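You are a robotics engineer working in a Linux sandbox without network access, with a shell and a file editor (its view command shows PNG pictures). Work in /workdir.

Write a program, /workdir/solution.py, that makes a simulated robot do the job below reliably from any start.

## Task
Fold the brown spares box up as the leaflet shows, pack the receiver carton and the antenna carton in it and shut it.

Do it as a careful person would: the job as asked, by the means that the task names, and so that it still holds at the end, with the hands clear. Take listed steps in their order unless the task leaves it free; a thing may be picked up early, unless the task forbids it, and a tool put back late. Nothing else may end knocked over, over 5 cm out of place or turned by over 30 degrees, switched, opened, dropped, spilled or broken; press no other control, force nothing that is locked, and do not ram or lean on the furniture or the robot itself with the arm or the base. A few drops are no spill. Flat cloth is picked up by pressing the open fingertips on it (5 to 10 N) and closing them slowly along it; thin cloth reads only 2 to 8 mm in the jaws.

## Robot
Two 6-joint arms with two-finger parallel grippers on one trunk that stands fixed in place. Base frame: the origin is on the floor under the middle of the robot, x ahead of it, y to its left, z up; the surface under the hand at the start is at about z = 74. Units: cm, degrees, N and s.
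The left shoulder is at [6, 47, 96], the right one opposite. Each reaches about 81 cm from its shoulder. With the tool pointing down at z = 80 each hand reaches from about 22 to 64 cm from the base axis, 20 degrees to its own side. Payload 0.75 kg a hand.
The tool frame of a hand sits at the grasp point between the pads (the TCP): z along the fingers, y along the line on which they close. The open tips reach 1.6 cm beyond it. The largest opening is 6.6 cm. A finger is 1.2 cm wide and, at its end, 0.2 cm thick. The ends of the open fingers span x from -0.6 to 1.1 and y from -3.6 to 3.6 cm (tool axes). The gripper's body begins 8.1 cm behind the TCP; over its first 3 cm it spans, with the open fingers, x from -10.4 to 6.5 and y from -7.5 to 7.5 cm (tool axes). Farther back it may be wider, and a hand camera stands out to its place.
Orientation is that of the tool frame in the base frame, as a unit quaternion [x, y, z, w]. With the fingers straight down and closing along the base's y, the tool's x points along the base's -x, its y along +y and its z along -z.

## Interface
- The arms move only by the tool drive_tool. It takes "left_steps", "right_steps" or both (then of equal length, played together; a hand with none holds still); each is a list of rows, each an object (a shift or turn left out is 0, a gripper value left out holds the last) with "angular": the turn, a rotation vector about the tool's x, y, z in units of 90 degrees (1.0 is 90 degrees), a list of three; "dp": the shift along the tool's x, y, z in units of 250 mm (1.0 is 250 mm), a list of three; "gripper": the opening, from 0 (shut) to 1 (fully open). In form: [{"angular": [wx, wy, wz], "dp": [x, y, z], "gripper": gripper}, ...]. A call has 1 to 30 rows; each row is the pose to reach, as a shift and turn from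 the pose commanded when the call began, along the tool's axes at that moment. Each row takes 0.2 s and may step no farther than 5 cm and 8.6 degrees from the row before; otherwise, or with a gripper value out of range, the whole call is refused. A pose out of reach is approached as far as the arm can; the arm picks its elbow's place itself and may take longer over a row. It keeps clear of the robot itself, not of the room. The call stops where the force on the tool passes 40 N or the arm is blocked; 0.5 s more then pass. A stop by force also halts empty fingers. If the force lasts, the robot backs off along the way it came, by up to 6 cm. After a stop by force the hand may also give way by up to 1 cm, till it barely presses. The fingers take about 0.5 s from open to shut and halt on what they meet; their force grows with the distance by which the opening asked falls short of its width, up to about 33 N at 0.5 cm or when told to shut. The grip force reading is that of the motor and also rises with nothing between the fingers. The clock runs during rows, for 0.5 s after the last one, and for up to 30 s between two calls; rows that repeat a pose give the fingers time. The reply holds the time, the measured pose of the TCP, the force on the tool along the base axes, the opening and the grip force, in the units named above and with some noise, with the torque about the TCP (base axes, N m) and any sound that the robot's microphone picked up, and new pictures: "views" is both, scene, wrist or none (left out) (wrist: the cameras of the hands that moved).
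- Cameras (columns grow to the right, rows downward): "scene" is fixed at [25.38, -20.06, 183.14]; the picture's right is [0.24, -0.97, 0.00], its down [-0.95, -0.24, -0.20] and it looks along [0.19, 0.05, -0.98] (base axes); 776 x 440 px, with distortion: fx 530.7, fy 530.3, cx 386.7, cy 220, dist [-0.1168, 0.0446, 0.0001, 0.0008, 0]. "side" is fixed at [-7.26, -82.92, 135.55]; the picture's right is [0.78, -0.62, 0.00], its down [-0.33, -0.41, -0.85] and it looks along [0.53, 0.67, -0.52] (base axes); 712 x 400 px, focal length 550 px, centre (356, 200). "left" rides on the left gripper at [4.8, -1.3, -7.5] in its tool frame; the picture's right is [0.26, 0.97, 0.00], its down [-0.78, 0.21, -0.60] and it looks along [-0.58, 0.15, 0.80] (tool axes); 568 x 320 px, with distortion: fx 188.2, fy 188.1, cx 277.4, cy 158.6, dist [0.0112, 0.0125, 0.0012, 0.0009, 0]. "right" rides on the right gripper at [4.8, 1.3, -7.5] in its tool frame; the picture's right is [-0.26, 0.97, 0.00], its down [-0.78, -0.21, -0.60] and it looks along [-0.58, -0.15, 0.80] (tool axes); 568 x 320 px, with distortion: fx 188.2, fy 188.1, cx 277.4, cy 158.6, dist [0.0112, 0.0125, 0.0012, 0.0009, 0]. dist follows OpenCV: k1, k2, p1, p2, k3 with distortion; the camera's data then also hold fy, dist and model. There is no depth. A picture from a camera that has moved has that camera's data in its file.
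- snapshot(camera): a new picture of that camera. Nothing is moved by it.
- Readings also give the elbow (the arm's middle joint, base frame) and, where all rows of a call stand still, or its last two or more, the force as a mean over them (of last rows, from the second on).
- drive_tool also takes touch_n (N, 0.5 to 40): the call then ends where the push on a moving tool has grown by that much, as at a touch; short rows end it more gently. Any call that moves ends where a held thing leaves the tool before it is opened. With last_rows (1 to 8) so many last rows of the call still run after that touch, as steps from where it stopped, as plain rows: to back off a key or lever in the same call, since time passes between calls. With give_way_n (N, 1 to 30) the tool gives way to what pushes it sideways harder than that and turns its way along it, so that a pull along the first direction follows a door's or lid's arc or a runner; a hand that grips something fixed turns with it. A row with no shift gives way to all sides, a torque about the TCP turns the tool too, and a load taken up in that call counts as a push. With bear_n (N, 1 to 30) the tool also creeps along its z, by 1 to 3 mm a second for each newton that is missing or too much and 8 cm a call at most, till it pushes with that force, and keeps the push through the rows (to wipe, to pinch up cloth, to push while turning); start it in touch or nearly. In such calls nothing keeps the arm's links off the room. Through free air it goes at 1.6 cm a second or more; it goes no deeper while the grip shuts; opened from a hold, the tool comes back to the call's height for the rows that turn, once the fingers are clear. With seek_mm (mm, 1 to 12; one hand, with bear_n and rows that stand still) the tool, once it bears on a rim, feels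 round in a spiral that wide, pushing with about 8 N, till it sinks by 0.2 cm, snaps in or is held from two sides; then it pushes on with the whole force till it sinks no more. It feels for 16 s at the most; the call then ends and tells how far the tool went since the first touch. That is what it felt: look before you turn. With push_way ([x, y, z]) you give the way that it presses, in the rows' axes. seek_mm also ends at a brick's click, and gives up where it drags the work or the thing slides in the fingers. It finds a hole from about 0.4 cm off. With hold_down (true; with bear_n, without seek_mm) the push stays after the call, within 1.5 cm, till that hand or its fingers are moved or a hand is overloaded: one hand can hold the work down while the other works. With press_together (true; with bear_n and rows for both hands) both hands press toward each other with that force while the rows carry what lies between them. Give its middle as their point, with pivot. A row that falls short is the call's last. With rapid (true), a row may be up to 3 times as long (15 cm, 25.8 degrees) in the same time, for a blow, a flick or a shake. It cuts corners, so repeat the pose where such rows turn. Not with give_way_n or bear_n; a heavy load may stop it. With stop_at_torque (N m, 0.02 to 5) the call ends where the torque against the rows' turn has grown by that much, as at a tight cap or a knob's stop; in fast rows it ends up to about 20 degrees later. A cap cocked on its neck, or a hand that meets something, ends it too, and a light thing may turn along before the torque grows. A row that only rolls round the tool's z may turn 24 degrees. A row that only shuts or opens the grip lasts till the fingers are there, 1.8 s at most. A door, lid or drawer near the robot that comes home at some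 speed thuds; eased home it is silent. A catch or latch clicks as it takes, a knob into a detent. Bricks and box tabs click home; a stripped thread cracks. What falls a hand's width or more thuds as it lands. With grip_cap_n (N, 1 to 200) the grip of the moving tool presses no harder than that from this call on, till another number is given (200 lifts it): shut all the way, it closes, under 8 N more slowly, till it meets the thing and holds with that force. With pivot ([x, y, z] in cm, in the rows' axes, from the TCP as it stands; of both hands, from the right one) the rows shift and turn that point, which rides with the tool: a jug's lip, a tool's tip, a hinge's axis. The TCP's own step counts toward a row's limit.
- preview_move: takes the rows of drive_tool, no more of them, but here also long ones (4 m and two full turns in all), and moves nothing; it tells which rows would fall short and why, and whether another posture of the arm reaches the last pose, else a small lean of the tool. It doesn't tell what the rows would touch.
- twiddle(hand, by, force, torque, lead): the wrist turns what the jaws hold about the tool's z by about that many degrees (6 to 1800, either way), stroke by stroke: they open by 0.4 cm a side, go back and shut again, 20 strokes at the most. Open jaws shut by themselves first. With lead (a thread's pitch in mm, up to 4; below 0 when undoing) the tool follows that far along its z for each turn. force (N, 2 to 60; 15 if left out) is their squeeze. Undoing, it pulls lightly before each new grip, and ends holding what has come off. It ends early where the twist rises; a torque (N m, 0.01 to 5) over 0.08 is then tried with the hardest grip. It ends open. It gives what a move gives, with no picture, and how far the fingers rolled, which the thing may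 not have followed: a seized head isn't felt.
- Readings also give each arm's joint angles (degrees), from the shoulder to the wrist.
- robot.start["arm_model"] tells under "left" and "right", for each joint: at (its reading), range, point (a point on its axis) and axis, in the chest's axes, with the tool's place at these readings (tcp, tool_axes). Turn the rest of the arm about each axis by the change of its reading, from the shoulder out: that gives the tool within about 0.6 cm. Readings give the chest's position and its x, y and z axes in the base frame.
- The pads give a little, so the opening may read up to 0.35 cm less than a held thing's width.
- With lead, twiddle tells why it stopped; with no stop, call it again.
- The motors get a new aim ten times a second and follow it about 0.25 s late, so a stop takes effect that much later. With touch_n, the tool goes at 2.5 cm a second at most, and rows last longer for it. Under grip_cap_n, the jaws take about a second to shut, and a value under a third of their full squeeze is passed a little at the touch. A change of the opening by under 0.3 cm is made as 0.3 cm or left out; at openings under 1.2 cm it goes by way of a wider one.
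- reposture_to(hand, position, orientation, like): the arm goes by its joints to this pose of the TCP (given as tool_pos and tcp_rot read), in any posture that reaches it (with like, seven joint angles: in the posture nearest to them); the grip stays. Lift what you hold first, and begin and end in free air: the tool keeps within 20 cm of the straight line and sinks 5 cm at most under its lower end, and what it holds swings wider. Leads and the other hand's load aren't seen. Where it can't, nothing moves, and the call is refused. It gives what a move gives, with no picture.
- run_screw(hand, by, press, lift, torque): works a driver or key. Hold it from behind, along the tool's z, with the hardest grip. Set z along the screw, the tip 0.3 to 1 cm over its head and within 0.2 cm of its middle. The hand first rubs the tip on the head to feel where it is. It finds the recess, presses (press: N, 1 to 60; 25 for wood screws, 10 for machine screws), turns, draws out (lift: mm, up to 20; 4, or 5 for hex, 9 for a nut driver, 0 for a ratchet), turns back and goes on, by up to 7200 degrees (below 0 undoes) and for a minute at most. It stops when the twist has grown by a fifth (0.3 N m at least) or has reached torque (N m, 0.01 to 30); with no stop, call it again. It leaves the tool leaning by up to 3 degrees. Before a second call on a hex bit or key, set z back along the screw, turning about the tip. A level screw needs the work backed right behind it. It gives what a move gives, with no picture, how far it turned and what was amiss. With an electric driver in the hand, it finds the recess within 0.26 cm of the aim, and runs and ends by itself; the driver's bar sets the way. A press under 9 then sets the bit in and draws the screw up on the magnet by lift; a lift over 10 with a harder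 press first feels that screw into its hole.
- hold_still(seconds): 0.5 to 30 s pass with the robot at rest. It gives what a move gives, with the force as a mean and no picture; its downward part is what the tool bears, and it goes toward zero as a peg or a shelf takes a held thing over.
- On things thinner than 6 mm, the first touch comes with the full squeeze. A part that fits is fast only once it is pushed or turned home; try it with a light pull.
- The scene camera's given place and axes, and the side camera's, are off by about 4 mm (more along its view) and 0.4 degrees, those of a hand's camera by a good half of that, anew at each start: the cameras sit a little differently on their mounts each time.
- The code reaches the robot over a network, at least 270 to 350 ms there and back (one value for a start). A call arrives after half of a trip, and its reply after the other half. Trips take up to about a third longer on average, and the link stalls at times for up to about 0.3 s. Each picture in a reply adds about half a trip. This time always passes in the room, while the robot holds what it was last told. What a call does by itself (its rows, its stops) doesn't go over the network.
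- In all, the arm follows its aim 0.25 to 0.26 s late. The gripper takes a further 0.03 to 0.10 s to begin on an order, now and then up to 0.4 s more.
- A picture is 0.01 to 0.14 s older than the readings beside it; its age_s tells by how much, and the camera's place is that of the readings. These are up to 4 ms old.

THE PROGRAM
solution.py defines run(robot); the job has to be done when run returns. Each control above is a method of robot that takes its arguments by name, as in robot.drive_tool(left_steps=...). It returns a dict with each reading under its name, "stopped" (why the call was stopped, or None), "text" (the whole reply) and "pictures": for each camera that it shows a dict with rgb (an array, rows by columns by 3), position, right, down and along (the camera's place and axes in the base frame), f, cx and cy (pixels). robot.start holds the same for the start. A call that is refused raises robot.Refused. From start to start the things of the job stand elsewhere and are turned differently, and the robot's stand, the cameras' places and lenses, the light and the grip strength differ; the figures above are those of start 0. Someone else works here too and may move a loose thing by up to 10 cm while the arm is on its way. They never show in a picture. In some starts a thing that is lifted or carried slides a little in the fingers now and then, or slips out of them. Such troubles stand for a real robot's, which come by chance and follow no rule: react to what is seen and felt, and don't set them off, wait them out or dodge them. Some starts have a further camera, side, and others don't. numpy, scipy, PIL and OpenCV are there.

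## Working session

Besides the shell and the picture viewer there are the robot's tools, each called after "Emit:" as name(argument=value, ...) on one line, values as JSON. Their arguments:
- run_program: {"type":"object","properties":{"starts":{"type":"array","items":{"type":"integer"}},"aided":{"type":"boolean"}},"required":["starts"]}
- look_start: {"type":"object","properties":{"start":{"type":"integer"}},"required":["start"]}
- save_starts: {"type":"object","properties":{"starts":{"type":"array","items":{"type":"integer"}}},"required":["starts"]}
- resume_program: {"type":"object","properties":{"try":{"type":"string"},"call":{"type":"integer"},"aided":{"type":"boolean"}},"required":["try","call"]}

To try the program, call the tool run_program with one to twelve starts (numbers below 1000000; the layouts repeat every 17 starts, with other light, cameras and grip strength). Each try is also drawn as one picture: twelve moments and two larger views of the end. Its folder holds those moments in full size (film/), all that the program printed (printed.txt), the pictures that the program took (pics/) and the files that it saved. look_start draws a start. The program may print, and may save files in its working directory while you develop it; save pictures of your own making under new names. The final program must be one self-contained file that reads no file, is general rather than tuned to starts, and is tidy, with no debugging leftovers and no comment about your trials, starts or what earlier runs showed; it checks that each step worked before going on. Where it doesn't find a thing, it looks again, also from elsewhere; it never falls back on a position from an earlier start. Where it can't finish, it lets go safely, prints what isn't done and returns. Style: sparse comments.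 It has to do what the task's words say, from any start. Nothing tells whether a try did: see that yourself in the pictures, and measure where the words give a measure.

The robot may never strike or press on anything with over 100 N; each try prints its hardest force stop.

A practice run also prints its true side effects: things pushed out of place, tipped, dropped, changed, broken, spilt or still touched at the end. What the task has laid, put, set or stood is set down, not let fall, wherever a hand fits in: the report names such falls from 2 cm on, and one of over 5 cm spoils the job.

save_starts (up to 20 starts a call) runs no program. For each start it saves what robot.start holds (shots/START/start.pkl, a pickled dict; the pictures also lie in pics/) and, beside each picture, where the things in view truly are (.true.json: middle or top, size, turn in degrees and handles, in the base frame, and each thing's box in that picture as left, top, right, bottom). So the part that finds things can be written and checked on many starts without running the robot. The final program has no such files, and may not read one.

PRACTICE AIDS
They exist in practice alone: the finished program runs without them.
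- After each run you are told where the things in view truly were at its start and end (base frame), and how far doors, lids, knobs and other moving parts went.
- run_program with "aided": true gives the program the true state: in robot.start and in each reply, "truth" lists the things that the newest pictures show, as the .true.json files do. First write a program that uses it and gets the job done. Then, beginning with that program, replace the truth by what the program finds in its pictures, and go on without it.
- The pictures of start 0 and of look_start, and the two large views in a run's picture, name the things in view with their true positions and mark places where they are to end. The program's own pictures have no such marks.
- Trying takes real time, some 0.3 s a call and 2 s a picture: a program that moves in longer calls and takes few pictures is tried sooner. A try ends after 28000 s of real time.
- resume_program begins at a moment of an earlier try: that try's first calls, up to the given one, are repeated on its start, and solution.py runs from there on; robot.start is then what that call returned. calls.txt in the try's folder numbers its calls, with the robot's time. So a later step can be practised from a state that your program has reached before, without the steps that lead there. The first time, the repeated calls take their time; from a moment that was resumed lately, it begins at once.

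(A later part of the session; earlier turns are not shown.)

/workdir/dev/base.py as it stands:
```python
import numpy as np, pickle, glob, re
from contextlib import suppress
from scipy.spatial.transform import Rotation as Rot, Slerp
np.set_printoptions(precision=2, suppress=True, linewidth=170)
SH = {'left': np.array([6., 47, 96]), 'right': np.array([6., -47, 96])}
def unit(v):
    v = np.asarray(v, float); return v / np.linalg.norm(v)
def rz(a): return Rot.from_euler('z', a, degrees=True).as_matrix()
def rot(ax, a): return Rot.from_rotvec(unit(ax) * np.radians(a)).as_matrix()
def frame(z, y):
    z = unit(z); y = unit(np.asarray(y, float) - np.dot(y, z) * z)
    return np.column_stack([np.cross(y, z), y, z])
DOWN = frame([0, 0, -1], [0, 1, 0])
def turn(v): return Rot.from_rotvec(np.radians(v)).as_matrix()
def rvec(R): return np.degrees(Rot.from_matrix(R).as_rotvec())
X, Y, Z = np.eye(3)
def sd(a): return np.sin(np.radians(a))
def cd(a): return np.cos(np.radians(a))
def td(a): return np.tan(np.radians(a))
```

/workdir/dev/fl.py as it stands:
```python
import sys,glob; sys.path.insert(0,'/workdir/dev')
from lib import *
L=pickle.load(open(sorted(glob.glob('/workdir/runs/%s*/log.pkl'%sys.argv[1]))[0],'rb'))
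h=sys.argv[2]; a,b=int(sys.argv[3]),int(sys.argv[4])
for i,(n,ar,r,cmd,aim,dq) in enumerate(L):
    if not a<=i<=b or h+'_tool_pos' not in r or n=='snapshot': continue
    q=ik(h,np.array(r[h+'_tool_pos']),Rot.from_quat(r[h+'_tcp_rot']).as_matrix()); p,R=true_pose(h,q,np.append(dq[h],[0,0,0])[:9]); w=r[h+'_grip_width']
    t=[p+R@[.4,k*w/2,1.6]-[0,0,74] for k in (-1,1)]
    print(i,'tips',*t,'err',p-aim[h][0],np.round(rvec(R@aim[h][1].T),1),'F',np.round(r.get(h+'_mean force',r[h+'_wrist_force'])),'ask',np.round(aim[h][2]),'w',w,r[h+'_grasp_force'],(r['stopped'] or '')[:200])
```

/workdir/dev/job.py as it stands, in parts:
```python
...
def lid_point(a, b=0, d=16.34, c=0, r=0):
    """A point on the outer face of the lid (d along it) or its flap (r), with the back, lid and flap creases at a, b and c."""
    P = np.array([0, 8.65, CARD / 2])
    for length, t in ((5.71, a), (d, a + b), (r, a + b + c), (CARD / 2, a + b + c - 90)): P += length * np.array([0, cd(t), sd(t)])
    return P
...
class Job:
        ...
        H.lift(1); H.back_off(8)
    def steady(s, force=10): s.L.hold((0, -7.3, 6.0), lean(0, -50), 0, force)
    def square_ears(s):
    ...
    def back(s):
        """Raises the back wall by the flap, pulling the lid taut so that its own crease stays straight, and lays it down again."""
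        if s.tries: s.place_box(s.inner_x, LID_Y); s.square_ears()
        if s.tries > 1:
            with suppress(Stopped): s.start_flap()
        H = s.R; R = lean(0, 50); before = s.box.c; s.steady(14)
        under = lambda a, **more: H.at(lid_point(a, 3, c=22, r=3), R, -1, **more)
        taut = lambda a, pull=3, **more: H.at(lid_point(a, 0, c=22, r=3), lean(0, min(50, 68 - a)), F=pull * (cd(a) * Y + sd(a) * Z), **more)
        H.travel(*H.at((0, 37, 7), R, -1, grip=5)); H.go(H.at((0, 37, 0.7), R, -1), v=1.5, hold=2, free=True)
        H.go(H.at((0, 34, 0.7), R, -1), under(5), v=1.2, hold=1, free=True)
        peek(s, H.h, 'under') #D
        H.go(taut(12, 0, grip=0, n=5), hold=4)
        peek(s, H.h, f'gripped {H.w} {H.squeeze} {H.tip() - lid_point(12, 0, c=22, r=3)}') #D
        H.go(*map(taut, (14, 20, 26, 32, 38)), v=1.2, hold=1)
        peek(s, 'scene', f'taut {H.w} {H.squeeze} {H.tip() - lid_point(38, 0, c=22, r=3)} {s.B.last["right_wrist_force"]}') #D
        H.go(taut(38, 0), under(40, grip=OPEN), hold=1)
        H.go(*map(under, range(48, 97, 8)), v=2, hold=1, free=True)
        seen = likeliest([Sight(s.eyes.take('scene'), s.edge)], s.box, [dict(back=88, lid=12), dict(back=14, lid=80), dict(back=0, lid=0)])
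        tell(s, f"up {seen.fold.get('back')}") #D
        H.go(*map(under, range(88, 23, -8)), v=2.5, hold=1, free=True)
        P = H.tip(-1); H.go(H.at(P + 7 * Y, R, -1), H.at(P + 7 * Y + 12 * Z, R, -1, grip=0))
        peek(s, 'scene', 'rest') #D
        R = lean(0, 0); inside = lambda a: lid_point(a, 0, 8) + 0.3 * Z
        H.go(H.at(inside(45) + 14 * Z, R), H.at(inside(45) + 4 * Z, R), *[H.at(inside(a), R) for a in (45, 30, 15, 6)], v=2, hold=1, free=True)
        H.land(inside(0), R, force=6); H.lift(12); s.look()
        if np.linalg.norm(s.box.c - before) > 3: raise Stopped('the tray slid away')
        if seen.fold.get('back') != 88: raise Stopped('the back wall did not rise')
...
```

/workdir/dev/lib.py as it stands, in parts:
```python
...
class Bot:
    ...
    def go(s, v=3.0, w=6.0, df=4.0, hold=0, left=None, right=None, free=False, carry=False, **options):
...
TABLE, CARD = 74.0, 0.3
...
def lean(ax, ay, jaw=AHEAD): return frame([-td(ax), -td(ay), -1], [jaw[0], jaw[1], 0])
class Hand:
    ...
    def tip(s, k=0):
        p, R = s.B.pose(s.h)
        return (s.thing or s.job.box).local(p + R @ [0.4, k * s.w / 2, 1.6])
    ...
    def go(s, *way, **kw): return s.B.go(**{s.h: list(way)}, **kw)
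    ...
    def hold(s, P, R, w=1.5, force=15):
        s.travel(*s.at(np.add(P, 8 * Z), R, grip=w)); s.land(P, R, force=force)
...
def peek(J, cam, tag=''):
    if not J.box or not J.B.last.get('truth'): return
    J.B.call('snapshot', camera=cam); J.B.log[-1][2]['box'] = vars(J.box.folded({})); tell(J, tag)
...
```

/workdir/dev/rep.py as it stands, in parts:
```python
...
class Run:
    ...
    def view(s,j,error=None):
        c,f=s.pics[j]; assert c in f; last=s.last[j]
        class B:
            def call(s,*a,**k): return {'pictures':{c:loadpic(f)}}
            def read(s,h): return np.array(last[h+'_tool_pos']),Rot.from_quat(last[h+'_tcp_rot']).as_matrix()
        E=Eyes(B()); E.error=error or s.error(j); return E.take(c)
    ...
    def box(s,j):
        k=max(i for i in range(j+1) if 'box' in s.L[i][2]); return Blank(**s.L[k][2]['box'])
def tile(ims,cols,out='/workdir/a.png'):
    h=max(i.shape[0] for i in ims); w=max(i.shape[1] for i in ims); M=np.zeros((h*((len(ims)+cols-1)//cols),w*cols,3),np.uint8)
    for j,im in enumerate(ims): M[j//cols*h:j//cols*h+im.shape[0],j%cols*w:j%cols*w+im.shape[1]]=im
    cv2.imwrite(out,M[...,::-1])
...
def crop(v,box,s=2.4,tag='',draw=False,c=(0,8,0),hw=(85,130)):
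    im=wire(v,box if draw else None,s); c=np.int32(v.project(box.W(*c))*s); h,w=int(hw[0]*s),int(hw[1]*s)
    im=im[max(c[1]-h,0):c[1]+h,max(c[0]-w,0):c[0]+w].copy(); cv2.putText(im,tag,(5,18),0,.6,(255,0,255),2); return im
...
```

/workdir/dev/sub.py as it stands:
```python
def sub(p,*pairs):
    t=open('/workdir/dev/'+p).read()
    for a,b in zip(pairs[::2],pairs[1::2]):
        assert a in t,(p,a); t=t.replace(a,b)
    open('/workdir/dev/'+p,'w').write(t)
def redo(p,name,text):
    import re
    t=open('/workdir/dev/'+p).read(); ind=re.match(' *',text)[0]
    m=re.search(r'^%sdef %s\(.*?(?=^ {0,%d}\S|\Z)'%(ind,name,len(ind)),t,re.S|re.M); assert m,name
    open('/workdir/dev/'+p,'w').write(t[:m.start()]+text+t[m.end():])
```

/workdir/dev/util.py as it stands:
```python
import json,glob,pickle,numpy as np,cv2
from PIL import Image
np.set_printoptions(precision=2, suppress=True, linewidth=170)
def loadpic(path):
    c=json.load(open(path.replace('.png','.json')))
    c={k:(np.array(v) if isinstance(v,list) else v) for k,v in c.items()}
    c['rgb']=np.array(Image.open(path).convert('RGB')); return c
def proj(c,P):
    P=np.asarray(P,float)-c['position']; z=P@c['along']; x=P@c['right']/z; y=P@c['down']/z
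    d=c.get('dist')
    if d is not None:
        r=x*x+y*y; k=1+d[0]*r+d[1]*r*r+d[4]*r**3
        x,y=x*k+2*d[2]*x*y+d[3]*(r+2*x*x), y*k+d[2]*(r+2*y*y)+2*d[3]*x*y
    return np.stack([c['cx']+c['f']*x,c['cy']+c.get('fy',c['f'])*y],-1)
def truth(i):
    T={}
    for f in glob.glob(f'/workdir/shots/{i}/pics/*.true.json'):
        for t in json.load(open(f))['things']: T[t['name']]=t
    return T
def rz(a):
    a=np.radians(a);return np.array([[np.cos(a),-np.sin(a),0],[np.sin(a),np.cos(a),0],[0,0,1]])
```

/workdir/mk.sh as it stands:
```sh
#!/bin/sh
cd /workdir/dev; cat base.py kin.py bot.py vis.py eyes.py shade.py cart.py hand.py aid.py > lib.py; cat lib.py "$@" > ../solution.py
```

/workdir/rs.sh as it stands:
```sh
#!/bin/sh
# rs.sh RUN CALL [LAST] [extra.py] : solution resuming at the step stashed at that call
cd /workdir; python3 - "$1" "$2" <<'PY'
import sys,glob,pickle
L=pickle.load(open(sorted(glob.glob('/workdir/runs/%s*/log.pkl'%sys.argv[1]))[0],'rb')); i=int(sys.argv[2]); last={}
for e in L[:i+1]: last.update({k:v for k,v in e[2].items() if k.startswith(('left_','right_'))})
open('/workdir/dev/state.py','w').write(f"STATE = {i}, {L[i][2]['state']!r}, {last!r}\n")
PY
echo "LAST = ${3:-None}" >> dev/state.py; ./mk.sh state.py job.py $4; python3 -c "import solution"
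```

```bash
cd /workdir; python3 dev/brief.py 071_start25 | cut -c1-260; cat runs/071_start25/printed.txt
```

```text
#### /workdir/runs/071_start25
== [453] fold the back wall up
[463] under SN=89 SF=89 ENf=90 EFf=90 EFb=89 fro=90 top=88 inn=92 lid=4 fla=21
[465] gripped 0.22 19.7 [ 0.44 -0.9 0.19] fla=26
[467] taut 0.22 19.5 [ 0.06 0.67 -0.08] [-0.2, -2.8, -4.8] (34.7,7.7,185) d(-0.0,0.6,-0) t7 lid=14 fla=24
[470] up 88 (34.7,7.7,185) d(-0.0,0.6,-0) t6 bac=84
[473] rest (34.7,7.7,185) d(-0.0,0.6,-0) t5 ENb=89 bac=25 fla=20
[483] look 0.91 (34.5,8.0,185) 
== [483] fold the far wing in
  torque [ 0.83 -0.03 -0.54]
502 rolled -0.21 0.3 0.16 5.62 9.5 5.58 9.8, 5.54 9.9, 5.47 9.5, 5.44 8.6, 5.08 6.3, 4.79 5.5, 4.54 4.0 WF=42
[507] look 0.86 (34.5,7.9,183) 
[522] over [ 0.16 0.1 -0.26] WF=166
[529] look 0.94 WF:91 (34.5,7.9,183) 
== [529] fold the near wing in
[541] look 0.92 (38.9,7.8,181) 
[544] hover (-1, 0) WF=91
  torque [ 0.83  0.34 -0.69]
560 rolled -0.03 0.04 0.11 5.33 11.9 5.33 11.2, 5.29 10.9, 5.26 10.2, 5.22 7.7, 5.15 7.1, 5.11 6.9, 5.04 7.2 WN=47
[565] look 0.89 WN=21
[581] over [-0.19 -0.11 0.02] WN=162
[588] look 0.94 WN:91 WN=90
== [588] fold the flap in
[603] over [-0.27 -0.1 -0.13] fla=108
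[612] look 0.95 fla=58
[612] flap 55 [107 182 92 29 0] 
== [612] pack the receiver carton
[614] hover receiver 30.0 52.8 0 0.82 ([29.7, 52.6, 74.8], 178.0)
[632] look 0.93 (39.2,8.1,181) 
  [633] carton scene [-0.03  2.76  0.  ] 0 0.86 (([0.44, 3.24, 1.1 ]), -182, 0)
== [633] pack the antenna carton
[635] hover antenna 30.0 43.0 0 0.78 ([29.5, 42.8, 74.8], 178.0)
[653] look 0.92 (39.3,8.0,182) 
  [654] carton scene [ 0.29 -3.07  0.  ] 0 0.79 (([ 0.66, -2.63,  1.1 ]), -181, 0)
== [654] shut the lid
[665] up bac=88 fla=72
[667] rest lid=2 fla=58
[670] up bac=90 lid=12
[672] bent lid=30
[678] watch 89 66 50 in by -84 lid=64 fla=52
[681] horn [-0.1 -6.67 7.3 ] fla=113
[683] in 6 [ 0.02 -7.38 6.52] [-0.03 4.26 7.7 ] bac=86 lid=74 fla=101
[685] in 9 [ 0.02 -7.41 6.39] [0.21 4.55 6.93] (39.2,7.9,181) d(-0.1,0.6,-1) lid=83 fla=94
[688] watch 89 90 92 in by 35 lid=91 fla=88
[692] shut [ 0.06 -6.27 5.78] lid=94 fla=86
[699] watch 89 94 92 in by 149 
```

```bash
cd /workdir && cat > /tmp/p.py <<'EOF'
import sys; sys.path.insert(0,'/workdir/dev')
from sub import *
sub('job.py', "before = s.box.c; s.steady(14)", "before = s.box.c; s.L.hold((0, -0.5, CARD), lean(0, -20), 0, 13)",
"    def steady(s, force=10): s.L.hold((0, -7.3, 6.0), lean(0, -50), 0, force)", "    def steady(s): s.L.hold((0, -7.3, 6.0), lean(0, -50), 0, 11)",
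"""        H.go(*map(taut, (14, 20, 26, 32, 38)), v=1.2, hold=1)
""", """        H.go(*map(taut, (14, 20, 26)), v=1.2, hold=1) #D
        peek(s, H.h, f'taut {H.tip() - lid_point(26, 0, c=22, r=3)} {s.B.last["right_wrist_force"]}') #D
        H.go(*map(taut, (32, 38)), v=1.2, hold=1)
""")
EOF
python3 /tmp/p.py && ./rs.sh 070_start25 453 14
```

```text
(no output)
```

Emit:
resume_program(try="runs/070_start25", call=453, aided=true)

```text
start 25: the program ran to its end; ended at 1177 s after 33 calls; force stops 0; side effects: none; picture: runs/072_start25/film.png
truly, at the start (base frame, cm): brown spares box middle [35.1, -14.1, 74.1], turned -164.0 degrees; receiver carton middle [30.6, 17.0, 74.8], turned -62.0 degrees; brown spares box inside top [35.1, -14.3, 74.3], turned -164.0 degrees; antenna carton middle [41.8, 20.4, 74.8], turned -101.0 degrees; brown spares box right side middle [24.5, -17.2, 74.1], turned to -0.0 degrees (shut 90.0, open 0.0); brown spares box inner wall middle [30.1, 3.0, 74.1], turned to -0.0 degrees (shut 90.0, open 0.0); brown spares box back wall middle [38.3, -25.2, 74.1], turned to -0.0 degrees (shut 90.0, open 0.0); brown spares box front wall middle [31.8, -3.1, 74.1], turned to -0.0 degrees (shut 90.0, open 0.0); brown spares box right back ear middle [27.7, -28.0, 74.1], turned to 0.0 degrees (shut 90.0, open 0.0); brown spares box right front ear middle [21.4, -6.4, 74.1], turned to -0.0 degrees (shut 90.0, open 0.0); brown spares box wall top middle [30.9, 0.0, 74.1], turned to -0.0 degrees (shut 90.0, open 0.0); brown spares box left side middle [45.6, -11.0, 74.1], turned to -0.0 degrees (shut 90.0, open 0.0); brown spares box left front ear middle [42.5, -0.2, 74.1], turned to -0.0 degrees (shut 90.0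, open 0.0); brown spares box left back ear middle [48.8, -21.9, 74.1], turned to 0.0 degrees (shut 90.0, open 0.0); brown spares box lid middle [41.4, -35.8, 74.1], turned to 0.0 degrees (shut 90.0, open 0.0); brown spares box right lid wing middle [31.9, -38.9, 74.1], turned to 0.0 degrees (shut 90.0, open 0.0)
truly, at the end (base frame, cm): brown spares box middle [34.5, 7.7, 74.1], turned -176.0 degrees; receiver carton middle [29.7, 52.6, 74.8], turned -2.0 degrees; brown spares box inside top [34.5, 7.6, 74.3], turned -176.0 degrees; antenna carton middle [29.5, 42.8, 74.8], turned -2.0 degrees; brown spares box wall top middle [33.8, 16.1, 79.9], turned to 87.5 degrees (shut 90.0, open 0.0); grey cell spacer middle [49.0, 38.5, 75.0], turned -90.0 degrees; brown spares box lid flap middle [36.9, -25.1, 75.0], turned to 21.1 degrees (shut 90.0, open 0.0); brown spares box front wall middle [33.8, 16.4, 77.0], turned to 89.5 degrees (shut 90.0, open 0.0); brown spares box inner wall middle [33.9, 15.7, 77.1], turned to 91.8 degrees (shut 90.0, open 0.0); cell holder middle [51.0, 57.0, 79.4], turned -90.0 degrees; blue pack lid middle [57.7, 38.5, 75.7], turned -90.0 degrees; brown spares box right lid wing middle [26.3, -15.8, 74.2], turned to 0.1 degrees (shut 90.0, open 0.0); orange t-shirt middle [43.3, -77.2, 78.0], its own corners (two of the hem, then the upper outer ends) [[44.3, -65.5, 74.2], [45.2, -78.3, 74.2], [32.9, -67.1, 74.2], [50.4, -69.9, 74.1]], the middle of its top edge [40.9, -90.6, 74.5], 13% lying open; gold thumb nut middle [59.2, 50.8, 74.6], turned -90.0 degrees; brown spares box right side middle [26.3, 7.1, 77.0], turned to 89.1 degrees (shut 90.0, open 0.0); brown spares box lid middle [36.1, -14.7, 74.2], turned to -0.8 degrees (shut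 90.0, open 0.0)
truly, parts that move: brown spares box right side turns from 90 (shut) to 0 (open) degrees: -0 at the start, -0 to 89.1 on the way, 89.1 at the end; brown spares box inner wall turns from 90 (shut) to 0 (open) degrees: -0 at the start, -0 to 91.8 on the way, 91.8 at the end; brown spares box back wall turns from 90 (shut) to 0 (open) degrees: -0 at the start, -0 to 90.4 on the way, 0.6 at the end; brown spares box front wall turns from 90 (shut) to 0 (open) degrees: -0 at the start, -0 to 89.5 on the way, 89.5 at the end; brown spares box right back ear turns from 90 (shut) to 0 (open) degrees: 0 at the start, 0 to 90 on the way, 89.2 at the end; brown spares box right front ear turns from 90 (shut) to 0 (open) degrees: -0 at the start, -0 to -0 on the way, -0 at the end; brown spares box wall top turns from 90 (shut) to 0 (open) degrees: -0 at the start, -0 to 87.6 on the way, 87.5 at the end; brown spares box left side turns from 90 (shut) to 0 (open) degrees: -0 at the start, -0 to 89.1 on the way, 89.1 at the end
```

```bash
cd /workdir; cat runs/072_start25/dbg.txt | cut -c1-260; cat runs/072_start25/printed.txt; python3 dev/fl.py 072_start25 right 460 480 | cut -c1-150
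```

```text
== [453] fold the back wall up
  [455] confirm 0.75 0.75
[463] under | (34.7,8.1,185) d(-0.1,0.2,-0) SN=89 SF=89 ENb=88 EFf=90 EFb=89 fro=90 top=88 inn=92 bac=4 lid=4 fla=21
[465] gripped 0.22 20.0 [ 0.46 -0.95  0.19] | (34.7,8.0,184) d(-0.1,0.3,-1) SN=89 SF=89 ENb=88 EFf=90 EFb=89 fro=90 top=88 inn=92 bac=8 lid=6 fla=24
[467] taut [ 0.6  -0.42 -0.33] [-0.6, 5.2, -8.6] | (34.5,7.7,184) d(0.2,0.6,-1) SN=89 SF=89 ENb=88 EFf=90 EFb=89 fro=90 top=88 inn=92 bac=21 lid=7 fla=19
[469] taut 0.22 20.4 [ 0.6  -0.24 -0.51] [-0.9, 5.3, -9.5] | (34.5,7.6,184) d(0.2,0.7,-1) SN=89 SF=89 ENb=88 EFf=90 EFb=89 fro=90 top=88 inn=92 bac=32 lid=8 fla=19
[472] up 88 | (34.5,7.7,184) d(0.2,0.6,-1) SN=89 SF=89 ENb=90 EFf=90 EFb=90 fro=90 top=88 inn=92 bac=90 lid=12 fla=24
[475] rest | (34.5,7.7,184) d(0.2,0.6,-1) SN=89 SF=89 ENb=89 EFf=90 EFb=90 fro=90 top=88 inn=92 bac=32 fla=21
[486] look 0.92  | (34.5,7.7,184) d(-0.1,0.2,-1) SN=89 EFf=90 fro=90 top=88 inn=92 fla=21
460 tips [ 38.01 -28.72   7.05] [ 37.73 -25.51  10.88] err [ 0.07 -0.17  0.05] [-0.1  0.1  0. ] F [ 2. -0.  3.] ask [0. 0. 0.] w 5.0 0.0 
461 tips [ 38.14 -28.53   0.64] [ 37.9  -25.33   4.47] err [ 0.22  0.01 -0.06] [ 0.   0.3 -0.5] F [-5. -1.  3.] ask [0. 0. 0.] w 5.0 0.1 
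462 tips [ 37.35 -24.92   3.91] [ 37.05 -21.72   7.74] err [-0.24 -0.17 -0.39] [-0.   0.3  0.5] F [ 5.  0. -4.] ask [0. 0. 0.] w 5.0 0.1 
464 tips [ 37.03 -23.52   6.39] [ 37.01 -23.38   6.56] err [-0.52  0.91  0.19] [ 0.2 -0.   0.8] F [ 5.  8. -7.] ask [0. 0. 0.] w 0.22 20.0 
466 tips [ 36.73 -21.88  11.54] [ 36.72 -21.71  11.69] err [-0.61  0.37 -0.33] [-0.1  0.4  0.9] F [-1.  5. -9.] ask [ 0. -3.  1.] w 0.22 20.0 
468 tips [ 36.48 -19.14  15.69] [ 36.46 -18.95  15.8 ] err [-0.61  0.21 -0.5 ] [-0.7  0.5  0.4] F [ -1.   5. -10.] ask [ 0. -2.  2.] w 0.22 20.4 
470 tips [ 36.83 -18.03  17.89] [ 36.42 -13.8   22.93] err [-0.17 -0.06  0.27] [-0.2 -0.4 -0.2] F [-0.  0.  2.] ask [0. 0. 0.] w 6.59 0.1 
471 tips [35.06  4.3  24.12] [34.65  8.63 29.08] err [ 0.07  0.13 -0.51] [-1.2 -0.4 -0.1] F [ -7. -10.  -3.] ask [0. 0. 0.] w 6.59 0.2 
473 tips [ 36.94 -21.83  12.23] [ 36.56 -17.69  17.35] err [-0.4   0.19  0.19] [0.9 0.3 0.4] F [2. 2. 3.] ask [0. 0. 0.] w 6.59 0.1 
474 tips [ 37.42 -28.8   24.38] [ 37.42 -28.8   24.38] err [-0.16 -0.01  0.14] [ 0.3 -0.3 -0.1] F [-1.  0. -4.] ask [0. 0. 0.] w 0.0 15.7 
476 tips [ 37.03 -13.83   1.61] [ 37.03 -13.83   1.61] err [ 0.42  0.08 -0.12] [-0.4 -0.1  0.1] F [0. 1. 2.] ask [0. 0. 0.] w 0.0 15.7 
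477 tips [ 37.03 -13.84   1.57] [ 37.03 -13.84   1.57] err [ 0.42  0.07 -0.16] [-0.4 -0.1  0.1] F [0. 1. 3.] ask [0. 0. 0.] w 0.0 15.4 
478 tips [ 36.81 -14.1    1.21] [ 36.81 -14.1    1.21] err [ 0.19 -0.12 -0.09] [-0.5 -0.   0.1] F [1. 2. 2.] ask [0. 0. 0.] w 0.0 16.3 
479 tips [ 36.6  -14.11   0.82] [ 36.6  -14.11   0.82] err [-0.03 -0.15 -0.08] [ 0.1 -0.3 -0.2] F [0. 1. 2.] ask [0. 0. 0.] w 0.0 15.0 
480 tips [ 36.54 -14.15   0.29] [ 36.54 -14.15   0.29] err [-0.08 -0.19  0.29] [-0.  -0.1 -0.1] F [-4. -5.  8.] ask [0. 0. 0.] w 0.0 15.8 
```

```bash
cd /workdir && cat > /tmp/p.py <<'EOF'
import sys; sys.path.insert(0,'/workdir/dev')
from sub import *
sub('job.py', """        H.go(*map(taut, (14, 20, 26)), v=1.2, hold=1) #D
        peek(s, H.h, f'taut {H.tip() - lid_point(26, 0, c=22, r=3)} {s.B.last["right_wrist_force"]}') #D
        H.go(*map(taut, (32, 38)), v=1.2, hold=1)
""", """        H.go(*map(taut, (14, 20, 26, 32, 38)), v=1.2, hold=1)
""", """        peek(s, H.h, 'under') #D
""", "", """        peek(s, H.h, f'gripped {H.w} {H.squeeze} {H.tip() - lid_point(12, 0, c=22, r=3)}') #D
""", "", """        peek(s, 'scene', 'rest') #D
        R = lean(0, 0); inside""", "        R = lean(0, 0); inside")
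EOF
python3 /tmp/p.py && ./mk.sh job.py && python3 -c "import solution" && cp dev/job.py dev/job_073.py
```

```text
(no output)
```

Emit:
run_program(starts=[32,33,17,30], aided=true)

```text
start 32: the program ran to its end; ended at 1863 s after 783 calls; force stops 0; side effects: none; picture: runs/073_start32/film.png
truly, at the start (base frame, cm): brown spares box middle [38.7, -27.5, 74.1], turned 165.0 degrees; receiver carton middle [31.3, 11.1, 74.8], turned 61.0 degrees; brown spares box inside top [38.7, -27.6, 74.3], turned 165.0 degrees; antenna carton middle [44.9, 13.2, 74.8], turned 51.0 degrees; brown spares box left side middle [49.4, -30.2, 74.1], turned to -0.0 degrees (shut 90.0, open 0.0); brown spares box front wall middle [41.7, -16.3, 74.1], turned to -0.0 degrees (shut 90.0, open 0.0); brown spares box right side middle [28.1, -24.7, 74.1], turned to -0.0 degrees (shut 90.0, open 0.0); brown spares box back wall middle [35.8, -38.6, 74.1], turned to -0.0 degrees (shut 90.0, open 0.0); brown spares box wall top middle [42.5, -13.2, 74.1], turned to -0.0 degrees (shut 90.0, open 0.0); brown spares box left front ear middle [52.2, -19.3, 74.1], turned to -0.0 degrees (shut 90.0, open 0.0); brown spares box left back ear middle [46.5, -41.1, 74.1], turned to 0.0 degrees (shut 90.0, open 0.0); brown spares box right front ear middle [30.9, -13.8, 74.1], turned to -0.0 degrees (shut 90.0, open 0.0); brown spares box inner wall middle [43.3, -10.2, 74.1], turned to -0.0 degrees (shut 90.0, open 0.0); brown spares box right back ear middle [25.3, -35.6, 74.1], turned to 0.0 degrees (shut 90.0, open 0.0); box leaflet middle [68.5, -13.6, 87.3], turned -72.0 degrees; brown spares box lid middle [33.1, -49.3, 74.1], turned to 0.0 degrees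 (shut 90.0, open 0.0)
truly, at the end (base frame, cm): brown spares box middle [39.1, 8.3, 74.1], turned 179.0 degrees; receiver carton middle [38.7, 5.1, 75.1], turned -180.0 degrees; brown spares box inside top [39.1, 8.1, 74.3], turned 179.0 degrees; antenna carton middle [38.7, 11.0, 75.1], turned 179.0 degrees; grey cell spacer middle [49.0, 33.5, 75.0], turned -90.0 degrees; brown spares box wall top middle [39.2, 16.6, 79.8], turned to 91.6 degrees (shut 90.0, open 0.0); cell holder middle [51.0, 52.0, 79.4], turned -90.0 degrees; brown spares box right front ear middle [33.9, 16.7, 77.0], turned to 89.6 degrees (shut 90.0, open 0.0); brown spares box front wall middle [39.2, 16.9, 77.0], turned to 89.5 degrees (shut 90.0, open 0.0); brown spares box inner wall middle [39.2, 16.2, 77.0], turned to 87.7 degrees (shut 90.0, open 0.0); brown spares box lid flap middle [39.2, 15.8, 76.9], turned to 85.8 degrees (shut 90.0, open 0.0); brown spares box left front ear middle [44.4, 16.6, 77.0], turned to 89.6 degrees (shut 90.0, open 0.0); blue pack lid middle [57.7, 33.5, 75.7], turned -90.0 degrees; lithium cell middle [48.5, 68.7, 77.9], turned 90.0 degrees; gold thumb nut middle [59.2, 45.8, 74.6], turned -90.0 degrees; brown spares box right side middle [30.9, 8.3, 77.0], turned to 89.6 degrees (shut 90.0, open 0.0)
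truly, parts that move: brown spares box left side turns from 90 (shut) to 0 (open) degrees: -0 at the start, -0 to 130.3 on the way, 89.6 at the end; brown spares box front wall turns from 90 (shut) to 0 (open) degrees: -0 at the start, -0.2 to 90.5 on the way, 89.5 at the end; brown spares box right side turns from 90 (shut) to 0 (open) degrees: -0 at the start, -0 to 135.2 on the way, 89.6 at the end; brown spares box back wall turns from 90 (shut) to 0 (open) degrees: -0 at the start, -0.3 to 90.4 on the way, 87.9 at the end; brown spares box wall top turns from 90 (shut) to 0 (open) degrees: -0 at the start, -0.1 to 97.9 on the way, 91.6 at the end; brown spares box left front ear turns from 90 (shut) to 0 (open) degrees: -0 at the start, -0 to 145.3 on the way, 89.6 at the end; brown spares box left back ear turns from 90 (shut) to 0 (open) degrees: 0 at the start, 0 to 161.2 on the way, 89.5 at the end; brown spares box right front ear turns from 90 (shut) to 0 (open) degrees: -0 at the start, -1.7 to 146.8 on the way, 89.6 at the end
Trouble (fold the far wing in): the card slipped out of the pinch

start 33: the program ran to its end; ended at 1697 s after 731 calls; force stops 0; side effects: none; picture: runs/073_start33/film.png
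truly, at the start (base frame, cm): brown spares box middle [35.4, -11.6, 74.1], turned 152.0 degrees; receiver carton middle [29.5, 16.3, 74.8], turned -32.0 degrees; brown spares box inside top [35.3, -11.7, 74.3], turned 152.0 degrees; antenna carton middle [41.7, 24.0, 74.8], turned -109.0 degrees; grey cell spacer middle [49.0, 43.5, 75.0], turned -90.0 degrees; brown spares box front wall middle [40.7, -1.4, 74.1], turned to -0.0 degrees (shut 90.0, open 0.0); brown spares box right side middle [25.6, -6.5, 74.1], turned to -0.0 degrees (shut 90.0, open 0.0); brown spares box right front ear middle [30.9, 3.5, 74.1], turned to -0.0 degrees (shut 90.0, open 0.0); brown spares box wall top middle [42.2, 1.5, 74.1], turned to -0.0 degrees (shut 90.0, open 0.0); blue pack lid middle [57.7, 43.5, 75.7], turned -90.0 degrees; brown spares box left side middle [45.2, -16.7, 74.1], turned to -0.0 degrees (shut 90.0, open 0.0); brown spares box back wall middle [30.0, -21.8, 74.1], turned to -0.0 degrees (shut 90.0, open 0.0); brown spares box inner wall middle [43.7, 4.2, 74.1], turned to -0.0 degrees (shut 90.0, open 0.0); brown spares box left front ear middle [50.4, -6.7, 74.1], turned to -0.0 degrees (shut 90.0, open 0.0); brown spares box right back ear middle [20.4, -16.5, 74.1], turned to 0.0 degrees (shut 90.0, open 0.0); orange fuse middle [64.7, 44.5, 75.9], turned -90.0 degrees
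truly, at the end (base frame, cm): brown spares box middle [39.0, 8.3, 74.1], turned 177.0 degrees; receiver carton middle [37.8, 4.9, 75.1], turned -3.0 degrees; brown spares box inside top [39.0, 8.1, 74.3], turned 177.0 degrees; antenna carton middle [38.4, 11.1, 75.1], turned -3.0 degrees; grey cell spacer middle [49.0, 43.5, 75.0], turned -90.0 degrees; brown spares box wall top middle [39.4, 16.6, 79.9], turned to 89.9 degrees (shut 90.0, open 0.0); brown spares box right front ear middle [34.2, 16.9, 77.0], turned to 89.6 degrees (shut 90.0, open 0.0); brown spares box front wall middle [39.5, 16.9, 77.0], turned to 89.5 degrees (shut 90.0, open 0.0); brown spares box inner wall middle [39.4, 16.2, 77.0], turned to 89.4 degrees (shut 90.0, open 0.0); brown spares box lid flap middle [39.4, 15.8, 76.8], turned to 85.6 degrees (shut 90.0, open 0.0); orange t-shirt middle [43.4, -72.2, 78.0], its own corners (two of the hem, then the upper outer ends) [[44.3, -60.4, 74.2], [45.2, -73.3, 74.2], [33.0, -62.1, 74.2], [50.4, -64.9, 74.1]], the middle of its top edge [41.0, -85.6, 74.5], 13% lying open; brown spares box left front ear middle [44.7, 16.3, 77.0], turned to 89.6 degrees (shut 90.0, open 0.0); cell holder middle [51.0, 62.0, 79.4], turned -90.0 degrees; blue pack lid middle [57.7, 43.5, 75.7], turned -90.0 degrees; brown spares box right side middle [30.8, 8.7, 77.0], turned to 90.0 degrees (shut 90.0, open 0.0); brown spares box lid middle [38.9, 7.6, 79.5], turned to 94.2 degrees (shut 90.0, open 0.0)
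truly, parts that move: brown spares box front wall turns from 90 (shut) to 0 (open) degrees: -0 at the start, -0.2 to 90.5 on the way, 89.5 at the end; brown spares box right side turns from 90 (shut) to 0 (open) degrees: -0 at the start, -0 to 136 on the way, 90 at the end; brown spares box right front ear turns from 90 (shut) to 0 (open) degrees: -0 at the start, -3 to 150.7 on the way, 89.6 at the end; brown spares box wall top turns from 90 (shut) to 0 (open) degrees: -0 at the start, -0.1 to 91.7 on the way, 89.9 at the end; brown spares box left side turns from 90 (shut) to 0 (open) degrees: -0 at the start, -0 to 134.5 on the way, 89.6 at the end; brown spares box back wall turns from 90 (shut) to 0 (open) degrees: -0 at the start, -0.5 to 90.4 on the way, 87.9 at the end; brown spares box inner wall turns from 90 (shut) to 0 (open) degrees: -0 at the start, -0 to 114.2 on the way, 89.4 at the end; brown spares box left front ear turns from 90 (shut) to 0 (open) degrees: -0 at the start, -2.3 to 144.9 on the way, 89.6 at the end

start 17: the program ran to its end; ended at 1686 s after 696 calls; force stops 0; side effects: none; picture: runs/073_start17/film.png
truly, at the start (base frame, cm): brown spares box middle [45.5, -20.2, 74.1], turned -155.0 degrees; receiver carton middle [38.3, 13.6, 74.8], turned 153.0 degrees; brown spares box inside top [45.6, -20.3, 74.3], turned -155.0 degrees; antenna carton middle [53.7, 14.5, 74.8], turned 139.0 degrees; brown spares box right side middle [35.5, -24.8, 74.1], turned to -0.0 degrees (shut 90.0, open 0.0); brown spares box right front ear middle [30.7, -14.6, 74.1], turned to -0.0 degrees (shut 90.0, open 0.0); brown spares box front wall middle [40.6, -9.7, 74.1], turned to -0.0 degrees (shut 90.0,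 open 0.0); brown spares box right back ear middle [40.3, -35.0, 74.1], turned to 0.0 degrees (shut 90.0, open 0.0); brown spares box wall top middle [39.2, -6.8, 74.1], turned to -0.0 degrees (shut 90.0, open 0.0); brown spares box inner wall middle [37.9, -4.0, 74.1], turned to -0.0 degrees (shut 90.0, open 0.0); brown spares box back wall middle [50.4, -30.6, 74.1], turned to -0.0 degrees (shut 90.0, open 0.0); brown spares box left side middle [55.5, -15.5, 74.1], turned to -0.0 degrees (shut 90.0, open 0.0); brown spares box left front ear middle [50.7, -5.3, 74.1], turned to -0.0 degrees (shut 90.0, open 0.0); brown spares box left back ear middle [60.2, -25.7, 74.1], turned to 0.0 degrees (shut 90.0, open 0.0); brown spares box right lid wing middle [46.2, -45.1, 74.1], turned to 0.0 degrees (shut 90.0, open 0.0); brown spares box lid middle [55.0, -40.6, 74.1], turned to 0.0 degrees (shut 90.0, open 0.0)
truly, at the end (base frame, cm): brown spares box middle [39.0, 8.0, 74.1], turned -178.0 degrees; receiver carton middle [38.8, 4.8, 75.1], turned -178.0 degrees; brown spares box inside top [39.0, 7.9, 74.3], turned -178.0 degrees; antenna carton middle [38.7, 10.6, 75.1], turned -178.0 degrees; brown spares box wall top middle [38.7, 16.4, 79.8], turned to 90.7 degrees (shut 90.0, open 0.0); brown spares box right front ear middle [33.5, 16.2, 77.0], turned to 89.6 degrees (shut 90.0, open 0.0); brown spares box front wall middle [38.7, 16.7, 77.0], turned to 89.5 degrees (shut 90.0, open 0.0); brown spares box inner wall middle [38.7, 16.0, 77.0], turned to 88.6 degrees (shut 90.0, open 0.0); brown spares box lid flap middle [38.7, 15.6, 77.2], turned to 86.7 degrees (shut 90.0, open 0.0); brown spares box left front ear middle [44.0, 16.5, 77.0], turned to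 89.6 degrees (shut 90.0, open 0.0); grey cell spacer middle [59.0, 33.5, 75.0], turned -90.0 degrees; brown spares box right side middle [30.8, 7.8, 77.0], turned to 89.4 degrees (shut 90.0, open 0.0); brown spares box right lid wing middle [31.3, 7.4, 77.5], turned to 90.3 degrees (shut 90.0, open 0.0); brown spares box lid middle [39.0, 7.3, 79.7], turned to 93.2 degrees (shut 90.0, open 0.0); cell holder middle [61.0, 52.0, 79.4], turned -90.0 degrees
truly, parts that move: brown spares box right side turns from 90 (shut) to 0 (open) degrees: -0 at the start, -0 to 134.6 on the way, 89.4 at the end; brown spares box right front ear turns from 90 (shut) to 0 (open) degrees: -0 at the start, -0.8 to 145.7 on the way, 89.6 at the end; brown spares box front wall turns from 90 (shut) to 0 (open) degrees: -0 at the start, -0.2 to 90.5 on the way, 89.5 at the end; brown spares box right back ear turns from 90 (shut) to 0 (open) degrees: 0 at the start, -0.8 to 164.2 on the way, 89.5 at the end; brown spares box wall top turns from 90 (shut) to 0 (open) degrees: -0 at the start, -0.1 to 97.4 on the way, 90.7 at the end; brown spares box inner wall turns from 90 (shut) to 0 (open) degrees: -0 at the start, -0 to 107 on the way, 88.6 at the end; brown spares box back wall turns from 90 (shut) to 0 (open) degrees: -0 at the start, -0.7 to 90.4 on the way, 87.8 at the end; brown spares box left side turns from 90 (shut) to 0 (open) degrees: -0 at the start, -0 to 134.4 on the way, 89.4 at the end

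start 30: the program ran to its end; ended at 1800 s after 756 calls; force stops 0; side effects: none; picture: runs/073_start30/film.png
truly, at the start (base frame, cm): brown spares box middle [42.0, -10.6, 74.1], turned 151.0 degrees; receiver carton middle [38.2, 15.1, 74.8], turned 54.0 degrees; brown spares box inside top [41.9, -10.8, 74.3], turned 151.0 degrees; antenna carton middle [61.6, 17.6, 74.8], turned -127.0 degrees; brown spares box right front ear middle [37.7, 4.5, 74.1], turned to -0.0 degrees (shut 90.0, open 0.0); brown spares box right side middle [32.3, -5.3, 74.1], turned to -0.0 degrees (shut 90.0, open 0.0); brown spares box right back ear middle [26.9, -15.2, 74.1], turned to 0.0 degrees (shut 90.0, open 0.0); brown spares box wall top middle [49.0, 2.3, 74.1], turned to -0.0 degrees (shut 90.0, open 0.0); brown spares box inner wall middle [50.6, 5.1, 74.1], turned to -0.0 degrees (shut 90.0, open 0.0); brown spares box front wall middle [47.5, -0.5, 74.1], turned to -0.0 degrees (shut 90.0, open 0.0); brown spares box back wall middle [36.5, -20.7, 74.1], turned to -0.0 degrees (shut 90.0, open 0.0); brown spares box right lid wing middle [22.3, -25.9, 74.1], turned to -0.0 degrees (shut 90.0, open 0.0); brown spares box lid middle [31.2, -30.4, 74.1], turned to 0.0 degrees (shut 90.0, open 0.0); brown spares box left front ear middle [57.0, -6.0, 74.1], turned to -0.0 degrees (shut 90.0, open 0.0); brown spares box left back ear middle [46.3, -25.8, 74.1], turned to 0.0 degrees (shut 90.0, open 0.0); brown spares box left side middle [51.7, -15.9, 74.1], turned to -0.0 degrees (shut 90.0, open 0.0)
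truly, at the end (base frame, cm): brown spares box middle [39.6, 7.1, 74.1], turned 179.0 degrees; receiver carton middle [39.4, 3.6, 75.1], turned 179.0 degrees; brown spares box inside top [39.6, 6.9, 74.3], turned 179.0 degrees; antenna carton middle [38.9, 9.7, 75.1], turned 179.0 degrees; brown spares box wall top middle [39.7, 15.5, 79.9], turned to 88.2 degrees (shut 90.0, open 0.0); brown spares box right front ear middle [34.4, 15.5, 77.0], turned to 89.6 degrees (shut 90.0, open 0.0); brown spares box front wall middle [39.7, 15.8, 77.0], turned to 89.5 degrees (shut 90.0, open 0.0); brown spares box inner wall middle [39.7, 15.1, 77.1], turned to 91.1 degrees (shut 90.0, open 0.0); brown spares box lid flap middle [39.7, 14.6, 77.1], turned to 86.5 degrees (shut 90.0, open 0.0); brown spares box left front ear middle [44.9, 15.4, 77.0], turned to 89.6 degrees (shut 90.0, open 0.0); grey cell spacer middle [59.0, 33.5, 75.0], turned -90.0 degrees; brown spares box right side middle [31.4, 7.2, 77.0], turned to 89.4 degrees (shut 90.0, open 0.0); brown spares box right lid wing middle [31.8, 6.8, 77.5], turned to 88.8 degrees (shut 90.0, open 0.0); cell holder middle [61.0, 52.0, 79.4], turned -90.0 degrees; brown spares box lid middle [39.6, 6.4, 79.7], turned to 93.3 degrees (shut 90.0, open 0.0)
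truly, parts that move: brown spares box right front ear turns from 90 (shut) to 0 (open) degrees: -0 at the start, -2.4 to 150.8 on the way, 89.6 at the end; brown spares box right side turns from 90 (shut) to 0 (open) degrees: -0 at the start, -0 to 135.7 on the way, 89.4 at the end; brown spares box right back ear turns from 90 (shut) to 0 (open) degrees: 0 at the start, -2.4 to 164.4 on the way, 89.4 at the end; brown spares box wall top turns from 90 (shut) to 0 (open) degrees: -0 at the start, -0.1 to 97.8 on the way, 88.2 at the end; brown spares box inner wall turns from 90 (shut) to 0 (open) degrees: -0 at the start, -0 to 106.5 on the way, 91.1 at the end; brown spares box front wall turns from 90 (shut) to 0 (open) degrees: -0 at the start, -0.7 to 90.5 on the way, 89.5 at the end; brown spares box back wall turns from 90 (shut) to 0 (open) degrees: -0 at the start, -0.1 to 90.4 on the way, 87.9 at the end; brown spares box right lid wing turns from 90 (shut) to 0 (open) degrees: -0 at the start, -0 to 162.1 on the way, 88.8 at the end
Trouble (shut the lid): the lid sprang open
```

```bash
cd /workdir; python3 dev/brief.py 073_start30 'shut the lid' | cut -c1-260; python3 dev/brief.py 073_start32 'fold the back wall up' 'near wing' | cut -c1-260; for n in 32 33 17; do python3 dev/brief.py 073_start$n 'shut the lid' | cut -c1-200; done; grep -h ' taut ' runs/073*/dbg.txt | cut -c1-220
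```

```text
#### /workdir/runs/073_start30
== [710] shut the lid
[721] up bac=90 lid=14 fla=66
[723] rest fla=56
[726] up lid=12
[728] bent EFb=90 lid=30
[734] watch 89 74 92 in by 3 (39.8,8.1,179) d(-0.0,0.6,0) lid=63 fla=46
[738] shut [-0.36 -6.93 5.83] (40.0,7.7,179) d(-0.3,1.0,0) bac=87 lid=87 fla=92
[745] watch 89 82 92 in by 23 
!! [745] the lid sprang open
[746] 
[747] look 0.96 (39.6,7.1,179) 
  believed {'SF': 89, 'SN': 89, 'inn': 92, 'ENb': 89, 'EFb': 89, 'ENf': 90, 'EFf': 90, 'fro': 90, 'top': 88, 'fla': 92, 'WF': 91, 'WN': 91, 'bac': 89, 'lid': 82}
[748] watch 89 86 92 in by 25 
[752] shut [ 0.3 -6.3 5.89] lid=93 fla=87
[756] watch 89 94 92 in by 92 
#### /workdir/runs/073_start32
== [482] fold the back wall up
[494] taut 0.18 33.1 [ 0.54 -0.2 -0.5 ] [0.7, 7.0, -11.9] bac=32 lid=8
[497] up 88 EFb=90 bac=90 lid=11 fla=24
[509] look 0.83 fla=21
== [509] fold the far wing in
  torque [ 0.68  0.28 -0.58]
526 rolled -0.11 -0.11 0.03 5.34 9.1 5.32 10.3, 5.28 8.8, 5.24 8.6, 5.2 6.9, 4.4 0.0 WF=9
!! [528] the card slipped out of the pinch
[529] (35.0,8.2,176) d(-0.0,-0.4,-1) 
[535] look 0.82 (35.0,8.2,176) 
  believed {'SF': 89, 'SN': 89, 'inn': 92, 'ENb': 89, 'EFb': 89, 'ENf': 90, 'EFf': 90, 'fro': 90, 'top': 88, 'fla': 21}
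  torque [ 0.57  0.27 -0.55]
554 rolled -0.11 0.35 0.13 5.48 9.8 5.46 9.1, 5.4 9.5, 5.36 9.5, 5.28 6.6, 5.08 5.5, 4.52 5.0, 4.52 9.7 WF=51
[559] look 0.80 (34.7,8.2,175) 
[575] over [ 0.2 -0.06 -0.1 ] WF=163
[583] look 0.85 WF:91 (34.7,8.2,175) 
#### /workdir/runs/073_start32
== [738] shut the lid
[749] up (39.4,8.7,180) d(-0.2,-0.4,0) bac=90 lid=11 fla=69
[751] rest (39.4,8.7,180) d(-0.2,-0.4,0) fla=55
[754] up (39.4,8.7,180) d(-0.2,-0.4,0) 
[756] bent (39.4,8.7,180) d(-0.2,-0.4,0) ENb=90 lid=26
[762] watch 89 62 50 in by -111 lid=61 fla=51
[765] horn [-0.02 -6.63 7.33] (39.5,8.9,179) d(-0.4,-0.4,-1) fla=113
[767] in 6 [ 0.15 -7.19 6.54] [-0.07 4.19 7.68] (39.5,8.9,179) d(-0.4,-0.4,-1) bac=86 lid=72 fla=105
[769] in 9 [ 0.14 -7.31 6.44] [0.08 4.46 6.89] lid=82 fla=98
[772] watch 89 86 92 in by 21 (39.3,8.5,180) d(-0.2,-0.5,-0) lid=88 fla=90
[776] shut [ 0.24 -6.37 5.74] (39.2,8.4,180) d(-0.1,-0.4,-0) lid=93 fla=86
[783] watch 89 94 92 in by 114 (39.1,8.3,179) d(-0.1,-0.4,-1) 
#### /workdir/runs/073_start33
== [686] shut the lid
[697] up (39.0,8.8,177) d(-0.4,-0.3,-0) bac=90 lid=14 fla=62
[699] rest (39.0,8.8,177) d(-0.4,-0.3,-0) fla=55
[702] up (39.0,8.8,177) d(-0.4,-0.3,-0) 
[704] bent (39.0,8.8,177) d(-0.4,-0.3,-0) EFb=90 lid=29
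[710] watch 89 66 50 in by -40 lid=63 fla=53
[713] horn [-0.15 -6.68 7.38] (39.2,9.1,177) d(-0.4,-0.3,-1) lid=66 fla=113
[715] in 6 [-0.07 -7.16 6.69] [0.1 4.16 7.39] (39.3,9.0,177) d(-0.6,-0.2,-1) bac=86 lid=77 fla=104
[717] in 9 [-0.04 -7.21 6.61] [0.25 4.63 6.57] (39.1,8.5,177) d(-0.4,0.3,-1) lid=86 fla=92
[720] watch 89 94 92 in by 59 (39.1,8.5,177) d(-0.4,-0.2,-0) lid=91 fla=89
[724] shut [ 0.37 -6.35 5.61] lid=94 fla=86
[731] watch 89 94 92 in by 152 (39.0,8.3,177) d(-0.3,-0.4,0) 
#### /workdir/runs/073_start17
== [651] shut the lid
[662] up (39.3,8.1,182) d(-0.1,-0.5,-0) fla=73
[664] rest (39.3,8.1,182) d(-0.1,-0.5,-0) fla=56
[667] up (39.3,8.1,182) d(-0.1,-0.5,-0) 
[669] bent (39.3,8.1,182) d(-0.1,-0.5,-0) lid=27
[675] watch 89 62 50 in by -50 lid=60 fla=53
[678] horn [-0.1 -6.6 7.37] lid=64 fla=114
[680] in 6 [ 0.03 -7.08 6.65] [-0.03 4.27 7.34] bac=87 lid=76 fla=107
[682] in 9 [ 0.04 -7.12 6.61] [0.05 4.37 7.11] lid=79 fla=105
[685] watch 89 86 92 in by 29 (39.2,8.1,182) d(-0.2,-0.5,-0) lid=89 fla=90
[689] shut [ 0.27 -6.23 5.9 ] (39.1,8.1,182) d(-0.1,-0.5,-0) lid=92 fla=87
[696] watch 89 94 92 in by 77 (39.0,8.0,182) d(-0.1,-0.4,-0) 
[480] taut 0.18 32.4 [ 0.63 -0.36 -0.68] [0.0, 5.1, -11.5] | (39.4,8.0,183) d(-0.1,-0.0,-0) SN=89 SF=89 ENf=90 ENb=89 EFf=90 EFb=88 fro=90 top=90 inn=89 bac=32 lid=8 fla=19
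[509] taut 0.19 29.9 [ 0.65 -0.14 -0.53] [0.2, 5.2, -10.7] | (39.6,7.6,174) d(0.3,0.6,-0) SN=89 SF=89 ENf=90 ENb=90 EFf=90 EFb=87 fro=90 top=87 inn=92 bac=32 lid=8 fla=19
[494] taut 0.18 33.1 [ 0.54 -0.2  -0.5 ] [0.7, 7.0, -11.9] | (35.1,8.1,177) d(0.2,0.2,-1) SN=89 SF=89 ENf=90 ENb=88 EFf=90 EFb=88 fro=90 top=91 inn=88 bac=32 lid=8 fla=20
[499] taut 0.19 33.2 [ 0.59 -0.21 -0.36] [0.5, 5.7, -11.6] | (35.1,7.9,179) d(-0.2,0.5,-0) SN=90 SF=89 ENf=90 ENb=90 EFf=90 EFb=88 fro=90 top=90 inn=89 bac=33 lid=8 fla=19
```

```bash
cd /workdir && cat dev/t_lid.py; cat > /tmp/q.py <<'EOF'
import sys; sys.path.insert(0,'/workdir/dev')
from rep import *
r=Run('073_start30'); ims=[]
for j in (734,745,756):
    v=r.view(j); b=r.box(j); ims.append(crop(v,b,4,str(j),False,(0,0,5),(50,48)))
r=Run('073_start33')
for j in (710,720,731):
    v=r.view(j); b=r.box(j); ims.append(crop(v,b,4,str(j),False,(0,0,5),(50,48)))
tile(ims,3)
EOF
python3 /tmp/q.py
```

```text
import sys,time; sys.path.insert(0,'/workdir/dev')
from rep import *
def best(sight, box, folds, reach=1.5):
    boxes = [Blank(*sight.shifted(b, reach)[1:], b.fold) for b in map(box.folded, folds)]
    m=[sight.misfit(b) for b in boxes]
    return boxes, np.array(m)
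for name,calls in (('064_start27',(700,710,719,739,749,762,775,785,803,817)),('064_start22',(624,634,643)),('063_start26',(700,710,719)),('062_start18',(790,800,809)),('062_start23',(834,844,853)),('061_start46',(788,798,807))):
    r=Run(name); edge=list(r.states.values())[-1][6]
    for j in calls:
        v=r.view(j); S=Sight(v,edge); b=r.box(j); t=r.truth(j); t0=time.time()
        folds=[dict(back=89,lid=a,flap=c) for a in range(50,95,4) for c in (10,35,50,62,92)]
        B,m=best(S,b,folds); i=np.argmin(m); M=m.reshape(-1,5)-m.min()
        f=true_state(r.L[j][2])[1]
        print(name,j,'true',{nick(k):round(f[k]) for k in ('back','lid','flap') if k in f},'fit',B[i].fold['lid'],B[i].fold['flap'],'by flap',np.int32(M.min(0)),'d',t and B[i].local(t.c)[:2],f'{time.time()-t0:.1f}s')
```

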